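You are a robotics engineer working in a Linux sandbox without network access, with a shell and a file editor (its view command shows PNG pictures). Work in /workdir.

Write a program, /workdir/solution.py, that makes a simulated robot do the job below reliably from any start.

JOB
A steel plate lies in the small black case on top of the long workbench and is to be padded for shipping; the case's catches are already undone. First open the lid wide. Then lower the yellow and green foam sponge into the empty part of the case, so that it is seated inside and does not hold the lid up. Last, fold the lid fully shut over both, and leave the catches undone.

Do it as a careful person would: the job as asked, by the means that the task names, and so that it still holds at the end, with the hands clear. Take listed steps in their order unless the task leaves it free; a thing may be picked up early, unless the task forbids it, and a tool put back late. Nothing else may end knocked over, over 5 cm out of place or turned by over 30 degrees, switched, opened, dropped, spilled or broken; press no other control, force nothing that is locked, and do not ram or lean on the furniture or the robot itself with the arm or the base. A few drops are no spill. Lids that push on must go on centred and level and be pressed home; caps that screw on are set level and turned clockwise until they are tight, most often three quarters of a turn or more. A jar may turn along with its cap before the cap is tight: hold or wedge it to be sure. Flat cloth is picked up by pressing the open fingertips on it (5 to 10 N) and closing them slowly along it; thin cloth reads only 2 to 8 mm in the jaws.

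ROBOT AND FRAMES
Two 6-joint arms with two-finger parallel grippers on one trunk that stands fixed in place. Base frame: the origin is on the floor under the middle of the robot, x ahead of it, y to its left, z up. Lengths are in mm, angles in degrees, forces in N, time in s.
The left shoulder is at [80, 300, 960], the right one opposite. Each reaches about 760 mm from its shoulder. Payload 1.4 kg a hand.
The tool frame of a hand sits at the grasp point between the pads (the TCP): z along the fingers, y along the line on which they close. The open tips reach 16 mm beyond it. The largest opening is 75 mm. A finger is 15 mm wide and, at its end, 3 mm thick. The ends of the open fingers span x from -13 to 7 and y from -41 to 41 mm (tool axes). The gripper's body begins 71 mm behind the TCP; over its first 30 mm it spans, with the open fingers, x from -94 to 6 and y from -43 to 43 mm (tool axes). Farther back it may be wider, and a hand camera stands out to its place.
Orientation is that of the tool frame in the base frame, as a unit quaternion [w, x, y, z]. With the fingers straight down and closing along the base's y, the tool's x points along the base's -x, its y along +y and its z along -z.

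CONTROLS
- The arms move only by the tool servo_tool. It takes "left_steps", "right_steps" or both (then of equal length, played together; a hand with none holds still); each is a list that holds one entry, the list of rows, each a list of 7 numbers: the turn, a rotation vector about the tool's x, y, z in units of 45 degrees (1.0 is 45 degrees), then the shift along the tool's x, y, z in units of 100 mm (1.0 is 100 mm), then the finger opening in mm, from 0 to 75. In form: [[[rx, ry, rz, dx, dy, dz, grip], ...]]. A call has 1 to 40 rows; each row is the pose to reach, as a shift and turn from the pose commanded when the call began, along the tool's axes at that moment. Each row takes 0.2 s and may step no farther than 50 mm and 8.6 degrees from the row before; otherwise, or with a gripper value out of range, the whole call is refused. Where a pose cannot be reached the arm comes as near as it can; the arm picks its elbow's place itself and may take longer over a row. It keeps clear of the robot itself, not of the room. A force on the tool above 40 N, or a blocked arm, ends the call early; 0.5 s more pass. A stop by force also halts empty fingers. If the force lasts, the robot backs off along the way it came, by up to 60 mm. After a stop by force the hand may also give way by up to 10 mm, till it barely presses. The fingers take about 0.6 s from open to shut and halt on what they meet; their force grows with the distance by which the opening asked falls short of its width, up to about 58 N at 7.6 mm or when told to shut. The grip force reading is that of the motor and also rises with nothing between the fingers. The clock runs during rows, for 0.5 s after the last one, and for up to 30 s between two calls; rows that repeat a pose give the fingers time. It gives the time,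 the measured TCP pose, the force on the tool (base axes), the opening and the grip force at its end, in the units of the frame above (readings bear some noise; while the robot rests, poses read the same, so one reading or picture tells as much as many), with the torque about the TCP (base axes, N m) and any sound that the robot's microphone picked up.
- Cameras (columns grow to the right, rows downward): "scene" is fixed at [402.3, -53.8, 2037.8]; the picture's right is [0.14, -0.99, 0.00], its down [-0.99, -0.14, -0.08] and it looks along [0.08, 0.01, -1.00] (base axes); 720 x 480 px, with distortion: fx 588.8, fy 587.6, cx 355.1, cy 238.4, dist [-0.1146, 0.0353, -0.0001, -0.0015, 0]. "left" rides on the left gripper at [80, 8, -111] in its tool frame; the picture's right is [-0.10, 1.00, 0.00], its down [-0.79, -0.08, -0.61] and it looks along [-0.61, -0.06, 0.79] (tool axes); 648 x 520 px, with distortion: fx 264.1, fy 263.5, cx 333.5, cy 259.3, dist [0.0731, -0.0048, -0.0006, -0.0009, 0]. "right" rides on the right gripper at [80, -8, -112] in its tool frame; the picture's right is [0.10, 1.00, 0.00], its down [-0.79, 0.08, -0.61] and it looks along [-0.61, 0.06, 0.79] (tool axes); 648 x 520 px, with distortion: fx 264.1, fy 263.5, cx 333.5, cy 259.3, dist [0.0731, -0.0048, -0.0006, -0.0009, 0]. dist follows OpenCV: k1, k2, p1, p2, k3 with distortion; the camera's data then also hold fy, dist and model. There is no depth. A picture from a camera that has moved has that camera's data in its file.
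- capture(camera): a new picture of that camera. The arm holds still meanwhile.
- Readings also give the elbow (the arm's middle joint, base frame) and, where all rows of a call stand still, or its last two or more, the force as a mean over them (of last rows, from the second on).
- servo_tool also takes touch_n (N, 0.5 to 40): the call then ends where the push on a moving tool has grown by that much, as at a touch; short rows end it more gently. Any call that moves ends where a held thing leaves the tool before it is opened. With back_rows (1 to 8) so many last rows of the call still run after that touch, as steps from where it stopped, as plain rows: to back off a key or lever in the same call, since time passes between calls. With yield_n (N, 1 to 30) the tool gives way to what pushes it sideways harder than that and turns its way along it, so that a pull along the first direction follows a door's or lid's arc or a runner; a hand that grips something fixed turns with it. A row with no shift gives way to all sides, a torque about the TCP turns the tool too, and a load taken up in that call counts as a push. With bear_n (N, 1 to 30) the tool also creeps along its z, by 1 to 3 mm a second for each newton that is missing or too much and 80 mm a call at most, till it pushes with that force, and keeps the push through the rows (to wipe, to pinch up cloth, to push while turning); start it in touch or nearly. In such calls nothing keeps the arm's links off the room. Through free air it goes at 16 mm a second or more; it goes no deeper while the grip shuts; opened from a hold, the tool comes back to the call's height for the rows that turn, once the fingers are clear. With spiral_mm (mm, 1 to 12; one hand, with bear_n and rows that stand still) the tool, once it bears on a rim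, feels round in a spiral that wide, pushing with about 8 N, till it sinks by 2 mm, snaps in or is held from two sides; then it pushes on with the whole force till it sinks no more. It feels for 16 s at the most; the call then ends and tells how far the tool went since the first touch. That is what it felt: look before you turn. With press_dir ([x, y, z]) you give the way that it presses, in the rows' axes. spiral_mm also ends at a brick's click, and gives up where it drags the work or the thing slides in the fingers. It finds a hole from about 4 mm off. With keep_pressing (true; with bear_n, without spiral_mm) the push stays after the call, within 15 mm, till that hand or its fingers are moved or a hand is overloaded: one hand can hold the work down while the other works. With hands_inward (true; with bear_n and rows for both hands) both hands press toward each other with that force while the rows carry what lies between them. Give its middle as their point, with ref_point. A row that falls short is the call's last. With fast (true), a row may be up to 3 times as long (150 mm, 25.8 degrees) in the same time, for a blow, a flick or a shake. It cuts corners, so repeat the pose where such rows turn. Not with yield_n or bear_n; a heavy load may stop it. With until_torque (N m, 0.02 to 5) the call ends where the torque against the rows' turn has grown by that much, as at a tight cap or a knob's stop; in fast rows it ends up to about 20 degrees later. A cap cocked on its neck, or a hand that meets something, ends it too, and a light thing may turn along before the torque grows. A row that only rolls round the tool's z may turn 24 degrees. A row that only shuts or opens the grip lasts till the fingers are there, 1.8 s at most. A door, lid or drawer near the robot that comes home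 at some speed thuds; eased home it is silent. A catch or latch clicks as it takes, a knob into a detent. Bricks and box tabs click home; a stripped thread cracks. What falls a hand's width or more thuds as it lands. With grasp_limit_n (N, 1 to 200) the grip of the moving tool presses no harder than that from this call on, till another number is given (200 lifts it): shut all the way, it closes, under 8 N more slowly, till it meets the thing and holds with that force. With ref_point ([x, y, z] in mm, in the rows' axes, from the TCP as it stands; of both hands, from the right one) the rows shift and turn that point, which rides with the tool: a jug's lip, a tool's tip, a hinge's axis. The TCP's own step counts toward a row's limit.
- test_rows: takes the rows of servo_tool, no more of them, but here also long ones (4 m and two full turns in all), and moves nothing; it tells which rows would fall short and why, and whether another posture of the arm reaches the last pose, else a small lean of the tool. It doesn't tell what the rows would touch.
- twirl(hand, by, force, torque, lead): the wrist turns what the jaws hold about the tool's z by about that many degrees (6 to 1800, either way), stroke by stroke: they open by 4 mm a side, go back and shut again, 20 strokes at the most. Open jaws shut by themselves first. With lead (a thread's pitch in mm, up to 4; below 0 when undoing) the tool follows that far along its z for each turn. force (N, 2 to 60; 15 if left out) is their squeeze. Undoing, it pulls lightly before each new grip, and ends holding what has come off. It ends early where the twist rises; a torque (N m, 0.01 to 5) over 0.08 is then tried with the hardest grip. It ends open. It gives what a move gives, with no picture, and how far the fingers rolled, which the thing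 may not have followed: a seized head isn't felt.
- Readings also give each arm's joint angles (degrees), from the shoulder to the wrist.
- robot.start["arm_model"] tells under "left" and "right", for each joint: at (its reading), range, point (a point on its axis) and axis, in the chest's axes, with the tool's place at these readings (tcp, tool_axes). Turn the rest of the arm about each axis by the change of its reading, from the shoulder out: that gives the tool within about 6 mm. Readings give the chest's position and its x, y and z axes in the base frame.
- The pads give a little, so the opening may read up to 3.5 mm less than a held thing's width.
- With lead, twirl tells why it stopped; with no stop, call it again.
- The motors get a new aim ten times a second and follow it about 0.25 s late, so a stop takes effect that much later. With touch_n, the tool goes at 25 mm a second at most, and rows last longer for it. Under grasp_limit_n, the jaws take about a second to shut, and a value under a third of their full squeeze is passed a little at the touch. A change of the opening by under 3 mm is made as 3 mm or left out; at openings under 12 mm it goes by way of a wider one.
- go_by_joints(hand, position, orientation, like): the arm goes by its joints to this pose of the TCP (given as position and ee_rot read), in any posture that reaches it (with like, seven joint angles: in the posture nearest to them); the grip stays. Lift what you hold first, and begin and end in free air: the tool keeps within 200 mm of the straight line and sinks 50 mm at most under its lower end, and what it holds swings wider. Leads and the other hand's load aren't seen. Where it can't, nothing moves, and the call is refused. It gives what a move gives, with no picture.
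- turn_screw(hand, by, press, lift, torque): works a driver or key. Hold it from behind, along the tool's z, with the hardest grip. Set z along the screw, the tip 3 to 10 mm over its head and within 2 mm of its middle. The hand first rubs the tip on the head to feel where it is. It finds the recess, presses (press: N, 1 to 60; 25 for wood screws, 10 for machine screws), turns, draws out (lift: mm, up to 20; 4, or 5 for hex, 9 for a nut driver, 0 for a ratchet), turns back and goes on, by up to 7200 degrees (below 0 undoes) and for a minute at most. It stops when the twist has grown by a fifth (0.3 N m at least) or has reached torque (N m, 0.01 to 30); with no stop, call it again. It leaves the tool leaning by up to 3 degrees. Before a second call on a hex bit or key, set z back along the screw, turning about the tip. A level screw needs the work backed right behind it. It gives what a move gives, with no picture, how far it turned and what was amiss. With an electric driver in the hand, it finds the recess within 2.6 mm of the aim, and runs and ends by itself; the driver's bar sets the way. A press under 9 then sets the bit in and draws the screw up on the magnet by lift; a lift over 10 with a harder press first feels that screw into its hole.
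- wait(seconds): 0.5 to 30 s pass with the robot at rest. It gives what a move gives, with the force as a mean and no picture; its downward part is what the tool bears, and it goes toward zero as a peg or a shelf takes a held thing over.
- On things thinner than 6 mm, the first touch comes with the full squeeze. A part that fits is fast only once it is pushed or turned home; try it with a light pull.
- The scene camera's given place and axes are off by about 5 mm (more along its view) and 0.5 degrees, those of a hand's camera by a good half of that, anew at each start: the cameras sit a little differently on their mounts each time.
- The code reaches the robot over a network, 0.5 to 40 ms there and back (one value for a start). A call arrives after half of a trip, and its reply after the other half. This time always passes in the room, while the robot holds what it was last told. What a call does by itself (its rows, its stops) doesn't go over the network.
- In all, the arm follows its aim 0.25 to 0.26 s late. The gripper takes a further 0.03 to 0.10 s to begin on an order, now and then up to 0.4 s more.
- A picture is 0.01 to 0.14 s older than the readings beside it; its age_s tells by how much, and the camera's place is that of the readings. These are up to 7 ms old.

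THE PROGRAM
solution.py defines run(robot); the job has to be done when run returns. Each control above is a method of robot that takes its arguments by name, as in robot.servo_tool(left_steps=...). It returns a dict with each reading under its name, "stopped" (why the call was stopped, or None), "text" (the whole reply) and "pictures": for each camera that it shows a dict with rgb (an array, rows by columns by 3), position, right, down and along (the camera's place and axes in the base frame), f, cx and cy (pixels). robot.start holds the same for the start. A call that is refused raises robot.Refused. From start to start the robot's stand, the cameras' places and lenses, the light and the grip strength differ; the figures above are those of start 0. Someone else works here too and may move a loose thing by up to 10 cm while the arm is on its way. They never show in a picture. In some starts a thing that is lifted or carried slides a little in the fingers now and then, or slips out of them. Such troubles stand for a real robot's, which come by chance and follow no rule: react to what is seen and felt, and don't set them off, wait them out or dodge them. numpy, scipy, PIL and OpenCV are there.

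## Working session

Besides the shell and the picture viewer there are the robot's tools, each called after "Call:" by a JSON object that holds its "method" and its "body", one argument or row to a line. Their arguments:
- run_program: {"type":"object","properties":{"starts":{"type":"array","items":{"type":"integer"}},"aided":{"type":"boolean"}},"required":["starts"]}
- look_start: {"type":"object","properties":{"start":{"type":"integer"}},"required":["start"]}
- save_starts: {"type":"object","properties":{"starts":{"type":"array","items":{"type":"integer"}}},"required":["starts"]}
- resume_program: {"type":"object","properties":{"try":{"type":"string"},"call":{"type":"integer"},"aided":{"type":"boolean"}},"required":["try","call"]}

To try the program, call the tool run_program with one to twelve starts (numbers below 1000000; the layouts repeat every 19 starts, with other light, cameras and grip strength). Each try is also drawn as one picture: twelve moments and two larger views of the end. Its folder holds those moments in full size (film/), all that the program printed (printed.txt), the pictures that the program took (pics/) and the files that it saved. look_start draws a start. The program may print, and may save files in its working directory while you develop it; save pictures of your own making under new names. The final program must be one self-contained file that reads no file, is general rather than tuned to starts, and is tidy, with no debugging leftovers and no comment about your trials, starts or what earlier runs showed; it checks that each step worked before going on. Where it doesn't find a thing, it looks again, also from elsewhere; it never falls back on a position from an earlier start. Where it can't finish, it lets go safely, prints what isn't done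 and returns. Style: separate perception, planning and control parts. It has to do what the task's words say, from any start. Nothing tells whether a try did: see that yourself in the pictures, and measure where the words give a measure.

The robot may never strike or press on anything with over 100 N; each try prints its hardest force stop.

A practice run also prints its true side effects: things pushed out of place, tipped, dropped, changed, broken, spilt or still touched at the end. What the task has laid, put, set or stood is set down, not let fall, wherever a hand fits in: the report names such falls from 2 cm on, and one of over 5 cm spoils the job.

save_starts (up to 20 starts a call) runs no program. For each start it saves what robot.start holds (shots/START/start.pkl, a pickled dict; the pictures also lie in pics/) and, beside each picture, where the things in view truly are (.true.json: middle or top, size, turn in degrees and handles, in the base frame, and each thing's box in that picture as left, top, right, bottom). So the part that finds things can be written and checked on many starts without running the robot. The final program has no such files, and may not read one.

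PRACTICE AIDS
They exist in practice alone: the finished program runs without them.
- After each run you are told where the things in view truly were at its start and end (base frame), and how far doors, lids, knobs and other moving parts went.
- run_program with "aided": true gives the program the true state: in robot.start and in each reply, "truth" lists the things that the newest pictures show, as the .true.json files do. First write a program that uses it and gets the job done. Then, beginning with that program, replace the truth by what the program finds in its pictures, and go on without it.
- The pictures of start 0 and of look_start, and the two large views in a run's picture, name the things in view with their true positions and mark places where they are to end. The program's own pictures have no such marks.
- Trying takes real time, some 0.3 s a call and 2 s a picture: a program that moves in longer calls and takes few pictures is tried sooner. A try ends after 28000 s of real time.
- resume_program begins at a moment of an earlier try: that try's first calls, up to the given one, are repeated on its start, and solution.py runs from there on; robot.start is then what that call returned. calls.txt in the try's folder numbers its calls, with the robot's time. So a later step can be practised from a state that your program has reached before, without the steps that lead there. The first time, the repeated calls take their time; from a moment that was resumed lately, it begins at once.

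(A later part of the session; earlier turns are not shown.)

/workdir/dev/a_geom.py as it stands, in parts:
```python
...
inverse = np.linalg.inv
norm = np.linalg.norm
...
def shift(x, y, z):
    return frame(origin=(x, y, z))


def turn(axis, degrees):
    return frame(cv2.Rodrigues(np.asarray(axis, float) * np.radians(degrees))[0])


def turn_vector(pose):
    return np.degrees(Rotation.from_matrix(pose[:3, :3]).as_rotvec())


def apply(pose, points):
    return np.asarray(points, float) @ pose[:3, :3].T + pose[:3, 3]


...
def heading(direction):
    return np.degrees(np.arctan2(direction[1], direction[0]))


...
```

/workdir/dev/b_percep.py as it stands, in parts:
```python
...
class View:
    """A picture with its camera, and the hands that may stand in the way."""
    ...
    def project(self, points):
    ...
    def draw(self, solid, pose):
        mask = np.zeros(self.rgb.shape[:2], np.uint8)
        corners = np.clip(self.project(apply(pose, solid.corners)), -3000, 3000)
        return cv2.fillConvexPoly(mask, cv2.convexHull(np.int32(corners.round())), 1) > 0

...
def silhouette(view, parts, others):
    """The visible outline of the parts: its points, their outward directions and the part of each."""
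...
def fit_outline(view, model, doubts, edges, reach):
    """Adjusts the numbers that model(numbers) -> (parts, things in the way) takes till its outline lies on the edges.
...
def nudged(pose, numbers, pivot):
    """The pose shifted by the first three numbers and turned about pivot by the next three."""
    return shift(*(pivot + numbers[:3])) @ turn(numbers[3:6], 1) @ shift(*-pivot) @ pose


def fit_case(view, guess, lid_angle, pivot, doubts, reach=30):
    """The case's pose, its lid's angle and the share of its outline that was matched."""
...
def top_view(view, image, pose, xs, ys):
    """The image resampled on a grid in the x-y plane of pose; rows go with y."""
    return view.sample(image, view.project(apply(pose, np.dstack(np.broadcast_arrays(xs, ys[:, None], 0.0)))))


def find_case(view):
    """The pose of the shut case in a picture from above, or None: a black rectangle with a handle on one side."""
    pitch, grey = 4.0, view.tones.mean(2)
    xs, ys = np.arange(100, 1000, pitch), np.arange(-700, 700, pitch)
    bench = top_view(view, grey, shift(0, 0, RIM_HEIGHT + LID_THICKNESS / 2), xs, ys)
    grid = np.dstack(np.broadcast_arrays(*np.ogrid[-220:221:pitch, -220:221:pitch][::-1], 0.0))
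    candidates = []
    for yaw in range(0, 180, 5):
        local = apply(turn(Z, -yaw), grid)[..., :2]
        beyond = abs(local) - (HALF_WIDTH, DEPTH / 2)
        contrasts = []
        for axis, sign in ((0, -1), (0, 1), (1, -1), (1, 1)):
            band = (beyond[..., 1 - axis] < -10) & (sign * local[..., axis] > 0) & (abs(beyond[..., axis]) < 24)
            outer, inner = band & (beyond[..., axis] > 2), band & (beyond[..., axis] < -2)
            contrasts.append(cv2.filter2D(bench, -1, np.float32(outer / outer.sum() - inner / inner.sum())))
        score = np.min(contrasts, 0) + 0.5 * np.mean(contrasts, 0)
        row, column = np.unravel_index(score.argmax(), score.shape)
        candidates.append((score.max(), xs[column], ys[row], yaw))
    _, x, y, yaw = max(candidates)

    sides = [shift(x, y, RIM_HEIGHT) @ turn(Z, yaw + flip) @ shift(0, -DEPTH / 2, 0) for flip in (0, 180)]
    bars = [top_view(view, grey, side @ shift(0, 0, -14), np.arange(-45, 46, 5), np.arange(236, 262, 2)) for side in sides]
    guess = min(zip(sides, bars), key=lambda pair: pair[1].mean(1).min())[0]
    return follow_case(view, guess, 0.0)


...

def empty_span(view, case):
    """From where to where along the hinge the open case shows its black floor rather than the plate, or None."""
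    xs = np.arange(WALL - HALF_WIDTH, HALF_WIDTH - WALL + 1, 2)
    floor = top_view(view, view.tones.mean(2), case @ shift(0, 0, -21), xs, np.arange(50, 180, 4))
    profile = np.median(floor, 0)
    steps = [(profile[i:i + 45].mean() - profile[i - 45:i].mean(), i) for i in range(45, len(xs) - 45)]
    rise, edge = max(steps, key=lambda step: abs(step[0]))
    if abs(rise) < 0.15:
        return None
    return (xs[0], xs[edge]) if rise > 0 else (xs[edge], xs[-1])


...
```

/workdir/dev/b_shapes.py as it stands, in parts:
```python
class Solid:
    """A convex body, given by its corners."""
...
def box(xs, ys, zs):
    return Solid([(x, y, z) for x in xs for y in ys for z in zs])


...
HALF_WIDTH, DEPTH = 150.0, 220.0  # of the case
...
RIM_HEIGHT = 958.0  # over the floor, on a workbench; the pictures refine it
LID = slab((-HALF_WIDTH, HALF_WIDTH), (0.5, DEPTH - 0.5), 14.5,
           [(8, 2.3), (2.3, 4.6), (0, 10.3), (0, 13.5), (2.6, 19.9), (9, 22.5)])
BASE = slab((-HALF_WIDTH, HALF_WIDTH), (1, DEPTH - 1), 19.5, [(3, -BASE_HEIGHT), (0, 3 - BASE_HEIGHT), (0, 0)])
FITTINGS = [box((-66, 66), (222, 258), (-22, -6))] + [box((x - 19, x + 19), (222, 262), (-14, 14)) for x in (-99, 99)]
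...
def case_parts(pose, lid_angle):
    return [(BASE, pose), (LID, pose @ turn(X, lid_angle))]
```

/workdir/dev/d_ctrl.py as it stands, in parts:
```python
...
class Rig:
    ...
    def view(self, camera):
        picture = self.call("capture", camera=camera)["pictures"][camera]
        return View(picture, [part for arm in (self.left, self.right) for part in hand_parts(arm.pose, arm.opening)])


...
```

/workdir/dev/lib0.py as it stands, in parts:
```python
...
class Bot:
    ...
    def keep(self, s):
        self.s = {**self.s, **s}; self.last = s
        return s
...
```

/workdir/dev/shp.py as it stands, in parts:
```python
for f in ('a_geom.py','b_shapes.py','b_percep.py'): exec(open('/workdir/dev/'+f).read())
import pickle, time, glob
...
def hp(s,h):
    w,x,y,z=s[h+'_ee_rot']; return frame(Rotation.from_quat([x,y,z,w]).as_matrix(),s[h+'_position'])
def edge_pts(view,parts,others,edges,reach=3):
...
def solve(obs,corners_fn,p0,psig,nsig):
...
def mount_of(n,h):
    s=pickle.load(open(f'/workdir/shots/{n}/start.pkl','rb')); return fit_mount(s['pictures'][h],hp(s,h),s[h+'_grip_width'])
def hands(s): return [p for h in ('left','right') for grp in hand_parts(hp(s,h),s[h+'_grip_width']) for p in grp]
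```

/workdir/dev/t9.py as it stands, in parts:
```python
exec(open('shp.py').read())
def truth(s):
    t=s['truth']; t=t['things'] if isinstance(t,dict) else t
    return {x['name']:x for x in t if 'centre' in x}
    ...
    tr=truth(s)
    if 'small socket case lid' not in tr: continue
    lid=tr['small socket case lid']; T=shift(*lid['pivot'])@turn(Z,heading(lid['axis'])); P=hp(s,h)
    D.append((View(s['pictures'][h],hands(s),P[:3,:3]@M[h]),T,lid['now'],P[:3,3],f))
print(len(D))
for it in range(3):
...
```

```bash
cd /workdir/dev; python3 - <<'EOF'
s=open('b_percep.py').read()
a=s.index('def find_case'); b=s.index('def empty_span')
s=s[:a]+'''def dark_rectangles(view):
    """Poses on the bench at which something dark of the case's size may lie; the likeliest first."""
    pitch = 5.0
    xs, ys = np.arange(100, 1000, pitch), np.arange(-700, 700, pitch)
    bench = top_view(view, view.tones.mean(2), shift(0, 0, RIM_HEIGHT - 8), xs, ys)
    grid = np.dstack(np.broadcast_arrays(*np.ogrid[-230:231:pitch, -230:231:pitch][::-1], 0.0))
    yaws, scores = range(0, 180, 6), []
    for yaw in yaws:
        local = apply(turn(Z, -yaw), grid)[..., :2]
        beyond = abs(local) - (HALF_WIDTH, DEPTH / 2)
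        contrasts = []
        for axis, sign in ((0, -1), (0, 1), (1, -1), (1, 1)):
            band = (beyond[..., 1 - axis] < -10) & (sign * local[..., axis] > 0) & (abs(beyond[..., axis]) < 36)
            outer, inner = band & (beyond[..., axis] > 6), band & (beyond[..., axis] < 0)
            contrasts.append(cv2.filter2D(bench, -1, np.float32(outer / outer.sum() - inner / inner.sum())))
        scores.append(np.min(contrasts, 0) + np.mean(contrasts, 0))
    scores = np.array(scores)
    for _ in range(4):
        layer, row, column = np.unravel_index(scores.argmax(), scores.shape)
        yield shift(xs[column], ys[row], RIM_HEIGHT) @ turn(Z, yaws[layer])
        scores[:, np.hypot(xs - xs[column], ys[:, None] - ys[row]) < 80] = -np.inf


def find_case(view):
    """The pose of the shut case in a picture from above, or None."""
    def handle_tone(case):
        strip = top_view(view, view.tones.mean(2), case @ shift(0, 0, -14), np.arange(-45, 46, 5), np.arange(238, 264, 2))
        return strip.mean(1).min()

    for middle in dark_rectangles(view):
        sides = [follow_case(view, middle @ turn(Z, flip) @ shift(0, -DEPTH / 2, 0), 0.0) for flip in (0, 180)]
        sides = [side for side in sides if side is not None]
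        if sides:
            return min(sides + [sides[0] @ shift(0, DEPTH, 0) @ turn(Z, 180)], key=handle_tone)
    return None


def follow_case(view, guess, lid_angle):
    """The pose of the case, standing level near guess, in a picture from above, or None."""
    middle = apply(guess, (0, DEPTH / 2, 0))
    case, _, matched = fit_case(view, guess, lid_angle, middle, (15, 15, 1, 0.01, 0.01, 4, 0.01), 12)
    return case if matched > 0.7 else None


'''+s[b:]
open('b_percep.py','w').write(s)
EOF
python3 t12.py
```

```text
0 [ 6.5  -1.7  -0.22] -0.5 0.89 | sp 0.97 1.0 [ 8.18 -1.91  0.03] 0.1 0.84 0.17
1 [ 3.94 -5.07 -0.07] -0.2 0.98 | sp 0.97 0.96 [ 2.7  -4.33  0.02] 1.2 0.84 0.17
2 [ 1.57  0.22 -0.03] -0.2 0.95 | sp 0.97 1.0 [3.03 1.6  0.02] 0.4 0.84 0.16
3 [2.23 9.85 0.02] -0.5 1.0 | sp 0.96 1.0 [ 1.77 10.44  0.01] -1.4 0.79 0.12
4 [ 1.36 -4.09  0.14] 0.1 1.0 | sp 0.95 0.65 [-0.59 -4.56  0.01] -0.5 0.49 0.11
5 [-0.01 19.15  0.09] 0.4 0.97 | sp 0.92 1.0 [-0.98 21.54  0.02] -0.5 1.15 0.15
6 [-5.74  9.32  0.38] -0.6 0.88 | sp 0.97 0.82 [-6.52 12.26  0.02] -0.1 0.84 0.1
7 [  6.31 -11.64   0.04] 0.1 0.97 | sp 0.98 1.0 [  5.81 -11.6    0.02] 2.5 0.51 0.1
8 [ 7.26 -3.96 -0.03] -0.4 1.0 | sp 0.95 1.0 [ 6.4  -3.05  0.02] -0.5 0.54 0.1
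9 [ 4.48 -9.17  0.28] -0.2 0.74 | sp 0.98 0.93 [ 3.3  -5.85  0.02] -1.0 0.67 0.1
10 [3.35 5.91 0.17] 0.0 0.89 | sp 0.96 0.79 [-1.39  8.55  0.01] -0.0 0.52 0.1
11 [ 16.23 -10.19  -0.07] -0.4 0.99 | sp 0.95 1.0 [ 18.01 -12.78   0.02] -1.1 0.58 0.12
12 [ 7.63 -3.51  0.1 ] -0.4 0.93 | sp 0.96 1.0 [8.31 2.36 0.01] -0.1 1.01 0.2
13 [-1.14 -4.82 -0.03] 0.4 0.98 | sp 0.96 1.0 [-2.91 -5.97  0.02] -0.5 1.29 0.25
14 [-10.2   -3.    -0.18] 0.2 0.98 | sp 0.93 1.0 [-11.55  -4.97   0.02] 0.4 1.06 0.21
15 [14.56  9.47  0.19] 0.3 0.94 | sp 0.96 1.0 [10.7   9.47  0.02] 0.7 0.97 0.27
16 [-5.17  5.53 -0.04] -0.6 1.0 | sp 0.97 1.0 [-4.59  7.56  0.02] -1.5 1.05 0.26
17 [ 1.14 -2.06 -0.1 ] -0.0 0.99 | sp 0.94 1.0 [-0.67 -1.09  0.02] 0.6 1.01 0.18
18 [ 0.65  3.18 -0.18] 0.2 0.96 | sp 0.96 1.0 [-1.1   3.66  0.02] 0.5 1.08 0.22
[ 636.81 -170.27  957.68] (np.float64(-145.0), np.float64(11.0))
0.86 [474.02 129.2  936.  ] 1.0 [467.09 131.04 951.66] [-2.29 -1.14  2.41]
0.82 [480.33 133.36 936.  ] 0.91 [468.83 133.27 947.02] [-2.74 -0.65  2.35]
0.81 [480.69 134.89 936.  ] 0.85 [469.09 133.26 946.41] [-2.55 -0.7   2.65]
```

```bash
cd /workdir/dev; cat > t15.py <<'EOF'
exec(open('shp.py').read())
src=open('t9.py').read(); exec(src[src.index('def truth'):src.index('def cs')])
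M={h:mount_of(0,h)[0] for h in ('left','right')}
rng=np.random.default_rng(0)
for f in ('012_start0/snap004_right','012_start0/snap006_left','012_start0/snap010_left','012_start0/snap016_right','008_start0/snap01_left','012_start0/snap036_right'):
    s=pickle.load(open(f'../runs/{f}.pkl','rb')); h=f.split('_')[-1]
    lid=truth(s)['small socket case lid']; T=shift(*lid['pivot'])@turn(Z,heading(lid['axis'])); P=hp(s,h); piv=P[:3,3]
    v=View(s['pictures'][h],hands(s),P[:3,:3]@M[h])
    T1,a,m=fit_case(v,T,lid['now'],piv,(10,10,10,4,4,4,.01))
    out=[]
    for reach,sg in ((30,10),(45,15),(70,15)):
        ok=0;wrong=[];E=[]
        for k in range(25):
            G=nudged(T1,rng.normal(size=6)*[13,13,8,2.5,2.5,2.5],piv)
            T2,_,m2=fit_case(v,G,lid['now'],piv,(sg,sg,sg,4,4,4,.01),reach)
            e=norm(apply(T2@inverse(T1),piv)-piv)
            if e<4: ok+=1; E.append(e)
            else: wrong.append((round(e),round(float(m2),2)))
        out.append((reach,ok,round(float(np.mean(E)),1),sorted(wrong,key=lambda w:-w[1])[:2]))
    print(f[-13:],round(m,2),out)
EOF
python3 t15.py
```

```text
snap004_right 0.94 [(30, 8, 1.9, [(8, 0.89), (18, 0.88)]), (45, 13, 2.0, [(4, 0.95), (7, 0.88)]), (70, 13, 1.3, [(4, 0.95), (6, 0.94)])]
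/snap006_left 0.98 [(30, 6, 1.6, [(6, 1.0), (16, 1.0)]), (45, 3, 1.8, [(5, 1.0), (9, 0.98)]), (70, 8, 2.4, [(9, 1.0), (6, 1.0)])]
/snap010_left 0.89 [(30, 2, 2.8, [(10, 0.91), (26, 0.91)]), (45, 1, 2.8, [(9, 0.9), (11, 0.89)]), (70, 1, 2.6, [(12, 0.91), (12, 0.89)])]
snap016_right 1.0 [(30, 12, 0.5, [(11, 0.95), (10, 0.92)]), (45, 15, 0.3, [(17, 0.93), (17, 0.92)]), (70, 18, 0.3, [(10, 0.95), (17, 0.92)])]
0/snap01_left 0.95 [(30, 9, 1.6, [(7, 0.92), (5, 0.9)]), (45, 17, 1.5, [(6, 0.94), (9, 0.78)]), (70, 17, 1.3, [(6, 0.95), (7, 0.81)])]
snap036_right 0.96 [(30, 12, 1.9, [(10, 0.99), (9, 0.98)]), (45, 12, 2.3, [(4, 0.98), (9, 0.98)]), (70, 11, 2.3, [(10, 0.98), (7, 0.98)])]
```

```bash
cd /workdir/dev; python3 - <<'EOF'
s=open('t15.py').read()
a=s.index('    out=[]')
s=s[:a]+'''    E=[];ms=[]
    for k in range(30):
        G=nudged(T1,rng.normal(size=6)*[13,13,8,2.5,2.5,2.5],piv)
        T2,_,m2=fit_case(v,G,lid['now'],piv,(20,20,15,4,4,4,.01),60)
        Lf=turn(X,lid['now']); ms.append(m2)
        if m2>m-.1: E.append(np.r_[apply(inverse(T2@Lf),piv)-apply(inverse(T1@Lf),piv),turn_vector(inverse(T1)@T2)])
    E=np.array(E); print(f[-13:],round(m,2),len(E),'mean',E.mean(0),'sd',E.std(0),'max',abs(E).max(0)[:3])
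    ims.append(draw(v,case_parts(T1,lid['now']),[(x,T1) for x in FITTINGS],1))
grid(ims,3)
'''
open('t15.py','w').write(s.replace('rng=','ims=[];rng='))
EOF
python3 t15.py
```

```text
snap004_right 0.94 26 mean [ 0.29  0.04 -0.29  0.    0.05 -0.14] sd [1.75 1.44 1.55 0.38 0.28 0.75] max [5.56 3.19 4.87]
/snap006_left 0.98 26 mean [-2.72 -1.76  0.8  -0.3   0.15 -0.5 ] sd [9.01 8.27 3.5  0.71 0.41 1.32] max [29.05 29.91 10.74]
/snap010_left 0.89 24 mean [ 0.09 -5.3  -0.53 -0.12  0.1  -0.77] sd [12.42 13.27  4.69  1.21  0.5   2.96] max [30.42 32.92 10.15]
snap016_right 1.0 28 mean [ 0.27 -0.59 -0.07 -0.01  0.04 -0.05] sd [1.42 2.6  0.28 0.12 0.14 0.21] max [ 7.62 14.03  1.45]
0/snap01_left 0.95 26 mean [ 1.42 -0.15 -0.14  0.02 -0.09  0.41] sd [1.31 0.11 0.15 0.04 0.09 0.39] max [6.34 0.33 0.6 ]
snap036_right 0.96 23 mean [-2.2  -3.06  0.58  0.08  0.14 -0.1 ] sd [1.78 2.47 0.45 0.12 0.43 0.14] max [6.3  8.04 1.66]
```

View /tmp/a.png

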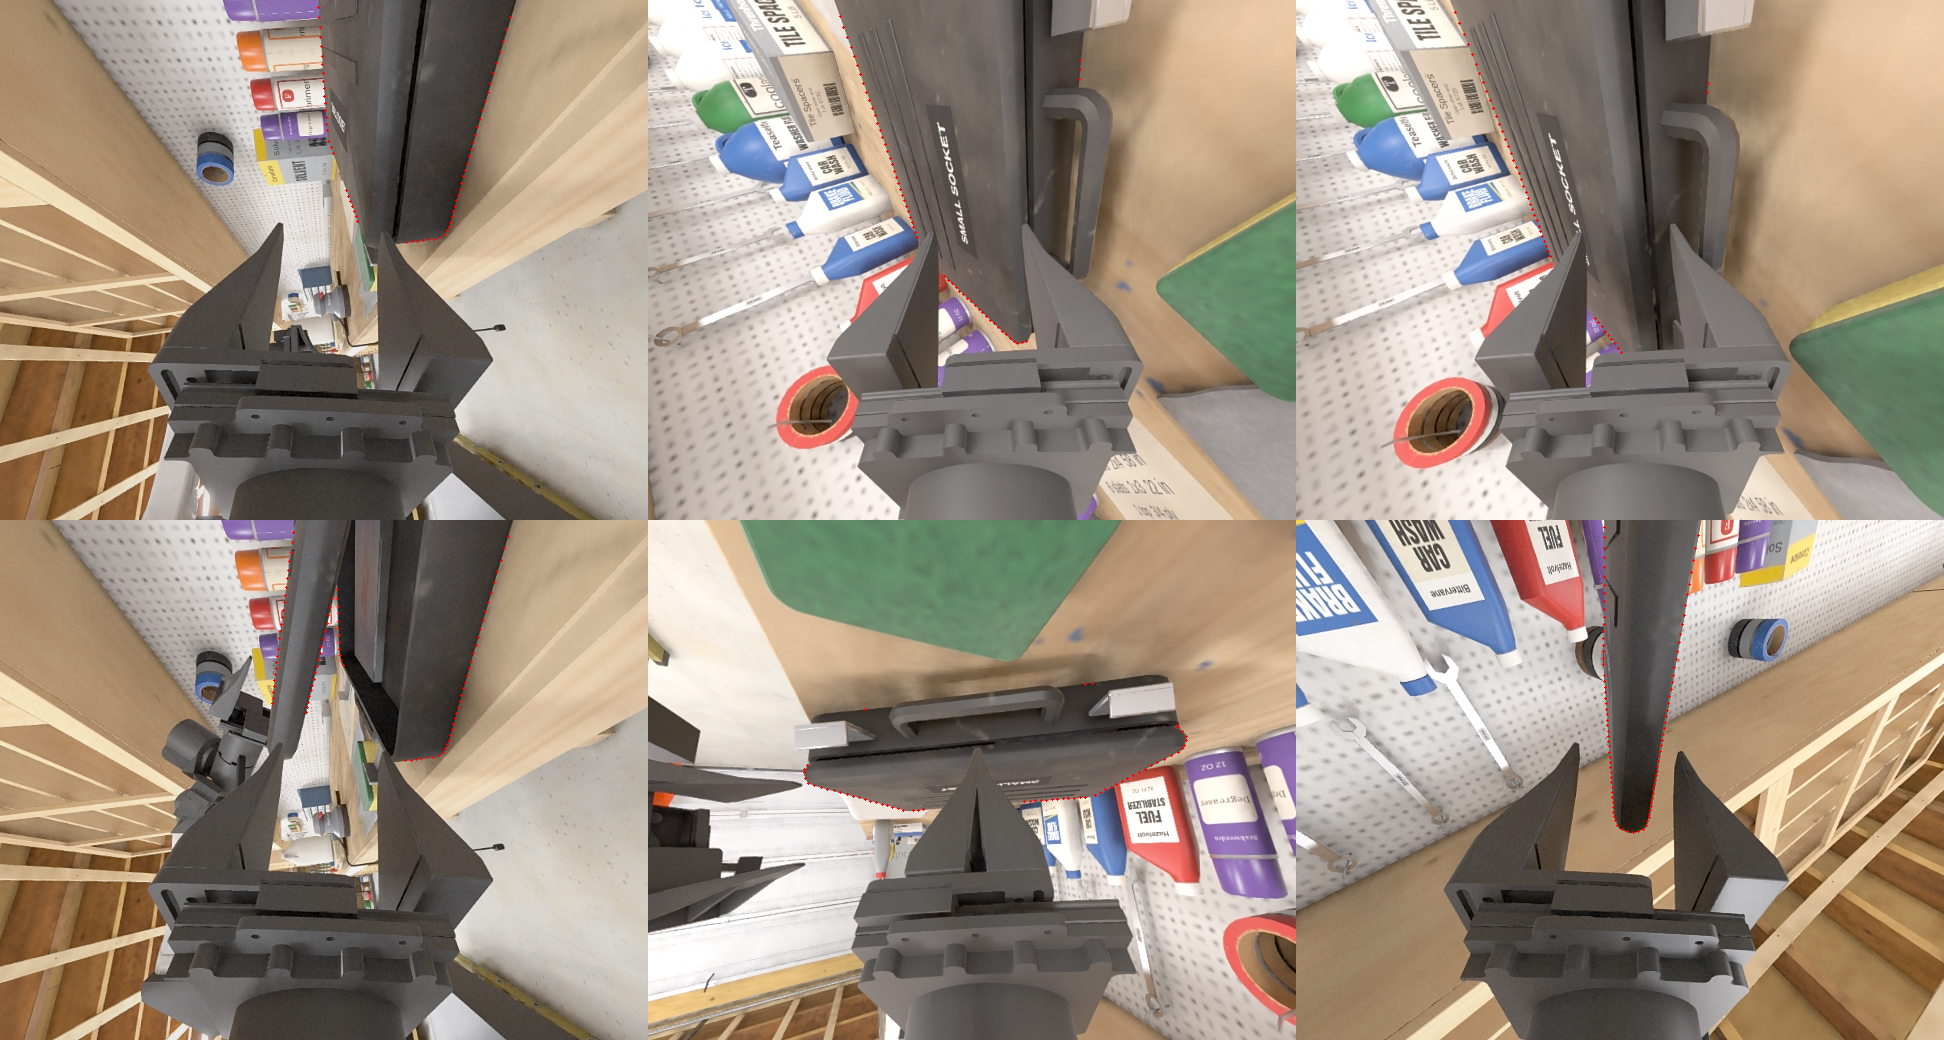

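```bash
cd /workdir/dev; cat > t16.py <<'EOF'
exec(open('shp.py').read())
src=open('t9.py').read(); exec(src[src.index('def truth'):src.index('def cs')]); exec(src[src.index('M={h'):src.index('print(len(D))')])
D=[d for d in D if 'left' in d[4]]
def bar(p): return np.array([(x,p[0]+p[2]*np.cos(a),p[1]+p[3]*np.sin(a)) for x in (-50,50) for a in np.radians(np.arange(0,360,45))])
FIT=[box(sorted((s*48,s*68)),(219,260),(-22,-6)) for s in (-1,1)]+[box((x-19,x+19),(219,262),(-12,14)) for x in (-99,99)]
p=np.array([251,-14,6.,6]); psig=np.array([5,5,2,2.])
for it in range(3):
    obs=[];ms=[];keep=[]; B=Solid(bar(p))
    for v,T,a,piv,f in D:
        def model(n):
            P=nudged(T,n,piv); return case_parts(P,a)+[(B,P)],[(x,P) for x in FIT]
        n,m=fit_outline(v,model,(10,10,10,4,4,4),dark_edges,30); ms.append(m)
        if m<.6: continue
        rays,uv,own,_=edge_pts(v,*model(n),dark_edges,6 if it<1 else 3)
        obs.append((v,rays,own,(T,a,piv),n)); keep.append((v,T,a,piv,f))
    print(np.array(ms))
    def cf(p,ctx,n):
        P=nudged(ctx[0],n,ctx[2]); return [apply(P,BASE.corners),apply(P@turn(X,ctx[1]),LID.corners),apply(P,bar(p))]
    p,N=solve(obs,cf,p,psig,np.array([10,10,10,4,4,4.])); print(p)
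ims=[]
for k,n in zip(keep,N):
    if k[4][8:11]>='010' or '002' in k[4]:
        print(k[4][8:],k[2],n); P=nudged(k[1],n,k[3])
        if any(t in k[4] for t in ('002_start0/snap01','010_start0/snap02','snap006','snap010','snap026','011_start0/snap02')):
            im=draw(k[0],case_parts(P,k[2])+[(Solid(bar(p)),P)],[(x,P) for x in FIT],1)
            for x in FIT:
                for q in k[0].project(silhouette(k[0],[(x,P)],[])[0]): cv2.circle(im,tuple(q.astype(int)),0,(255,255,0),-1)
            ims.append(im)
grid(ims,3)
EOF
python3 t16.py
```

```text
[0.97 0.98 0.94 0.94 0.91 0.93 0.94 0.97 0.95 0.93 0.93 0.93 0.97 0.98 0.97 0.98 0.97 0.97 0.97 0.91 0.96 0.97 0.78 0.71 0.69 0.72 0.55 0.59 0.72 0.55 0.7  0.77 1.
 1.   0.17 0.82]
cost 164.2 n 3227
[247.48 -14.89   5.56   8.2 ]
[0.99 0.98 0.92 0.96 0.91 0.93 0.96 0.97 0.96 0.97 0.94 0.91 0.97 0.98 0.97 0.98 0.97 0.95 0.95 0.99 0.93 0.98 0.94 0.95 0.81 0.96 0.82 0.91 0.91 0.54 0.85 0.91 1.
 1.   0.17 0.74]
cost 114.5 n 3378
[247.47 -14.84   5.57   8.27]
[0.99 0.98 0.98 0.96 0.9  0.93 0.96 0.93 0.96 0.97 0.94 0.96 0.97 0.98 0.97 0.98 0.97 0.96 0.97 0.99 0.94 0.98 0.94 0.96 0.81 0.95 0.82 0.89 0.92 0.54 0.87 0.9  1.
 1.   0.17 0.83]
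cost 115.9 n 3386
[247.44 -14.86   5.58   8.26]
002_start0/snap01_left.pkl -0.0 [ 0.52 -4.22  4.58 -2.07 -0.51  1.77]
002_start0/snap03_left.pkl -0.0 [ 0.82 -5.49  6.   -1.92 -0.19  1.67]
002_start0/snap04_left.pkl -0.0 [ 1.32 -4.84  6.01 -1.81 -0.24  1.7 ]
010_start0/snap01_left.pkl -0.0 [-0.26 -1.21  6.99 -1.97 -0.77  2.26]
010_start0/snap02_left.pkl -0.0 [-4.33 -4.82  8.8  -1.91 -0.48  1.93]
010_start0/snap03_left.pkl -0.0 [-3.33 -4.28  9.64 -2.46 -0.26  1.83]
011_start0/snap01_left.pkl -0.0 [-3.72 -4.83  8.47 -1.94 -0.5   1.93]
011_start0/snap02_left.pkl -0.0 [ 1.82 -3.79  7.55 -2.63 -0.67  1.22]
011_start0/snap03_left.pkl 5.2 [-5.28 -5.46 11.41 -2.19 -0.48  1.66]
012_start0/snap006_left.pkl -0.0 [-1.51 -3.6   7.03 -2.24 -0.44  1.6 ]
012_start0/snap026_left.pkl 18.5 [ 0.5   1.95  6.88 -2.48 -0.42  0.96]
012_start0/snap037_left.pkl 105.0 [-0.59 -0.28  6.72 -2.03 -0.52  1.92]
013_start0/snap002_left.pkl 105.0 [ 2.72 -2.68  6.16 -3.12 -2.41  2.12]
013_start0/snap008_left.pkl 105.0 [ 2.73 -1.65 11.12 -1.84 -1.62  1.87]
013_start0/snap016_left.pkl 105.0 [ 0.47 -4.69  8.39 -3.29 -0.1  -1.43]
```

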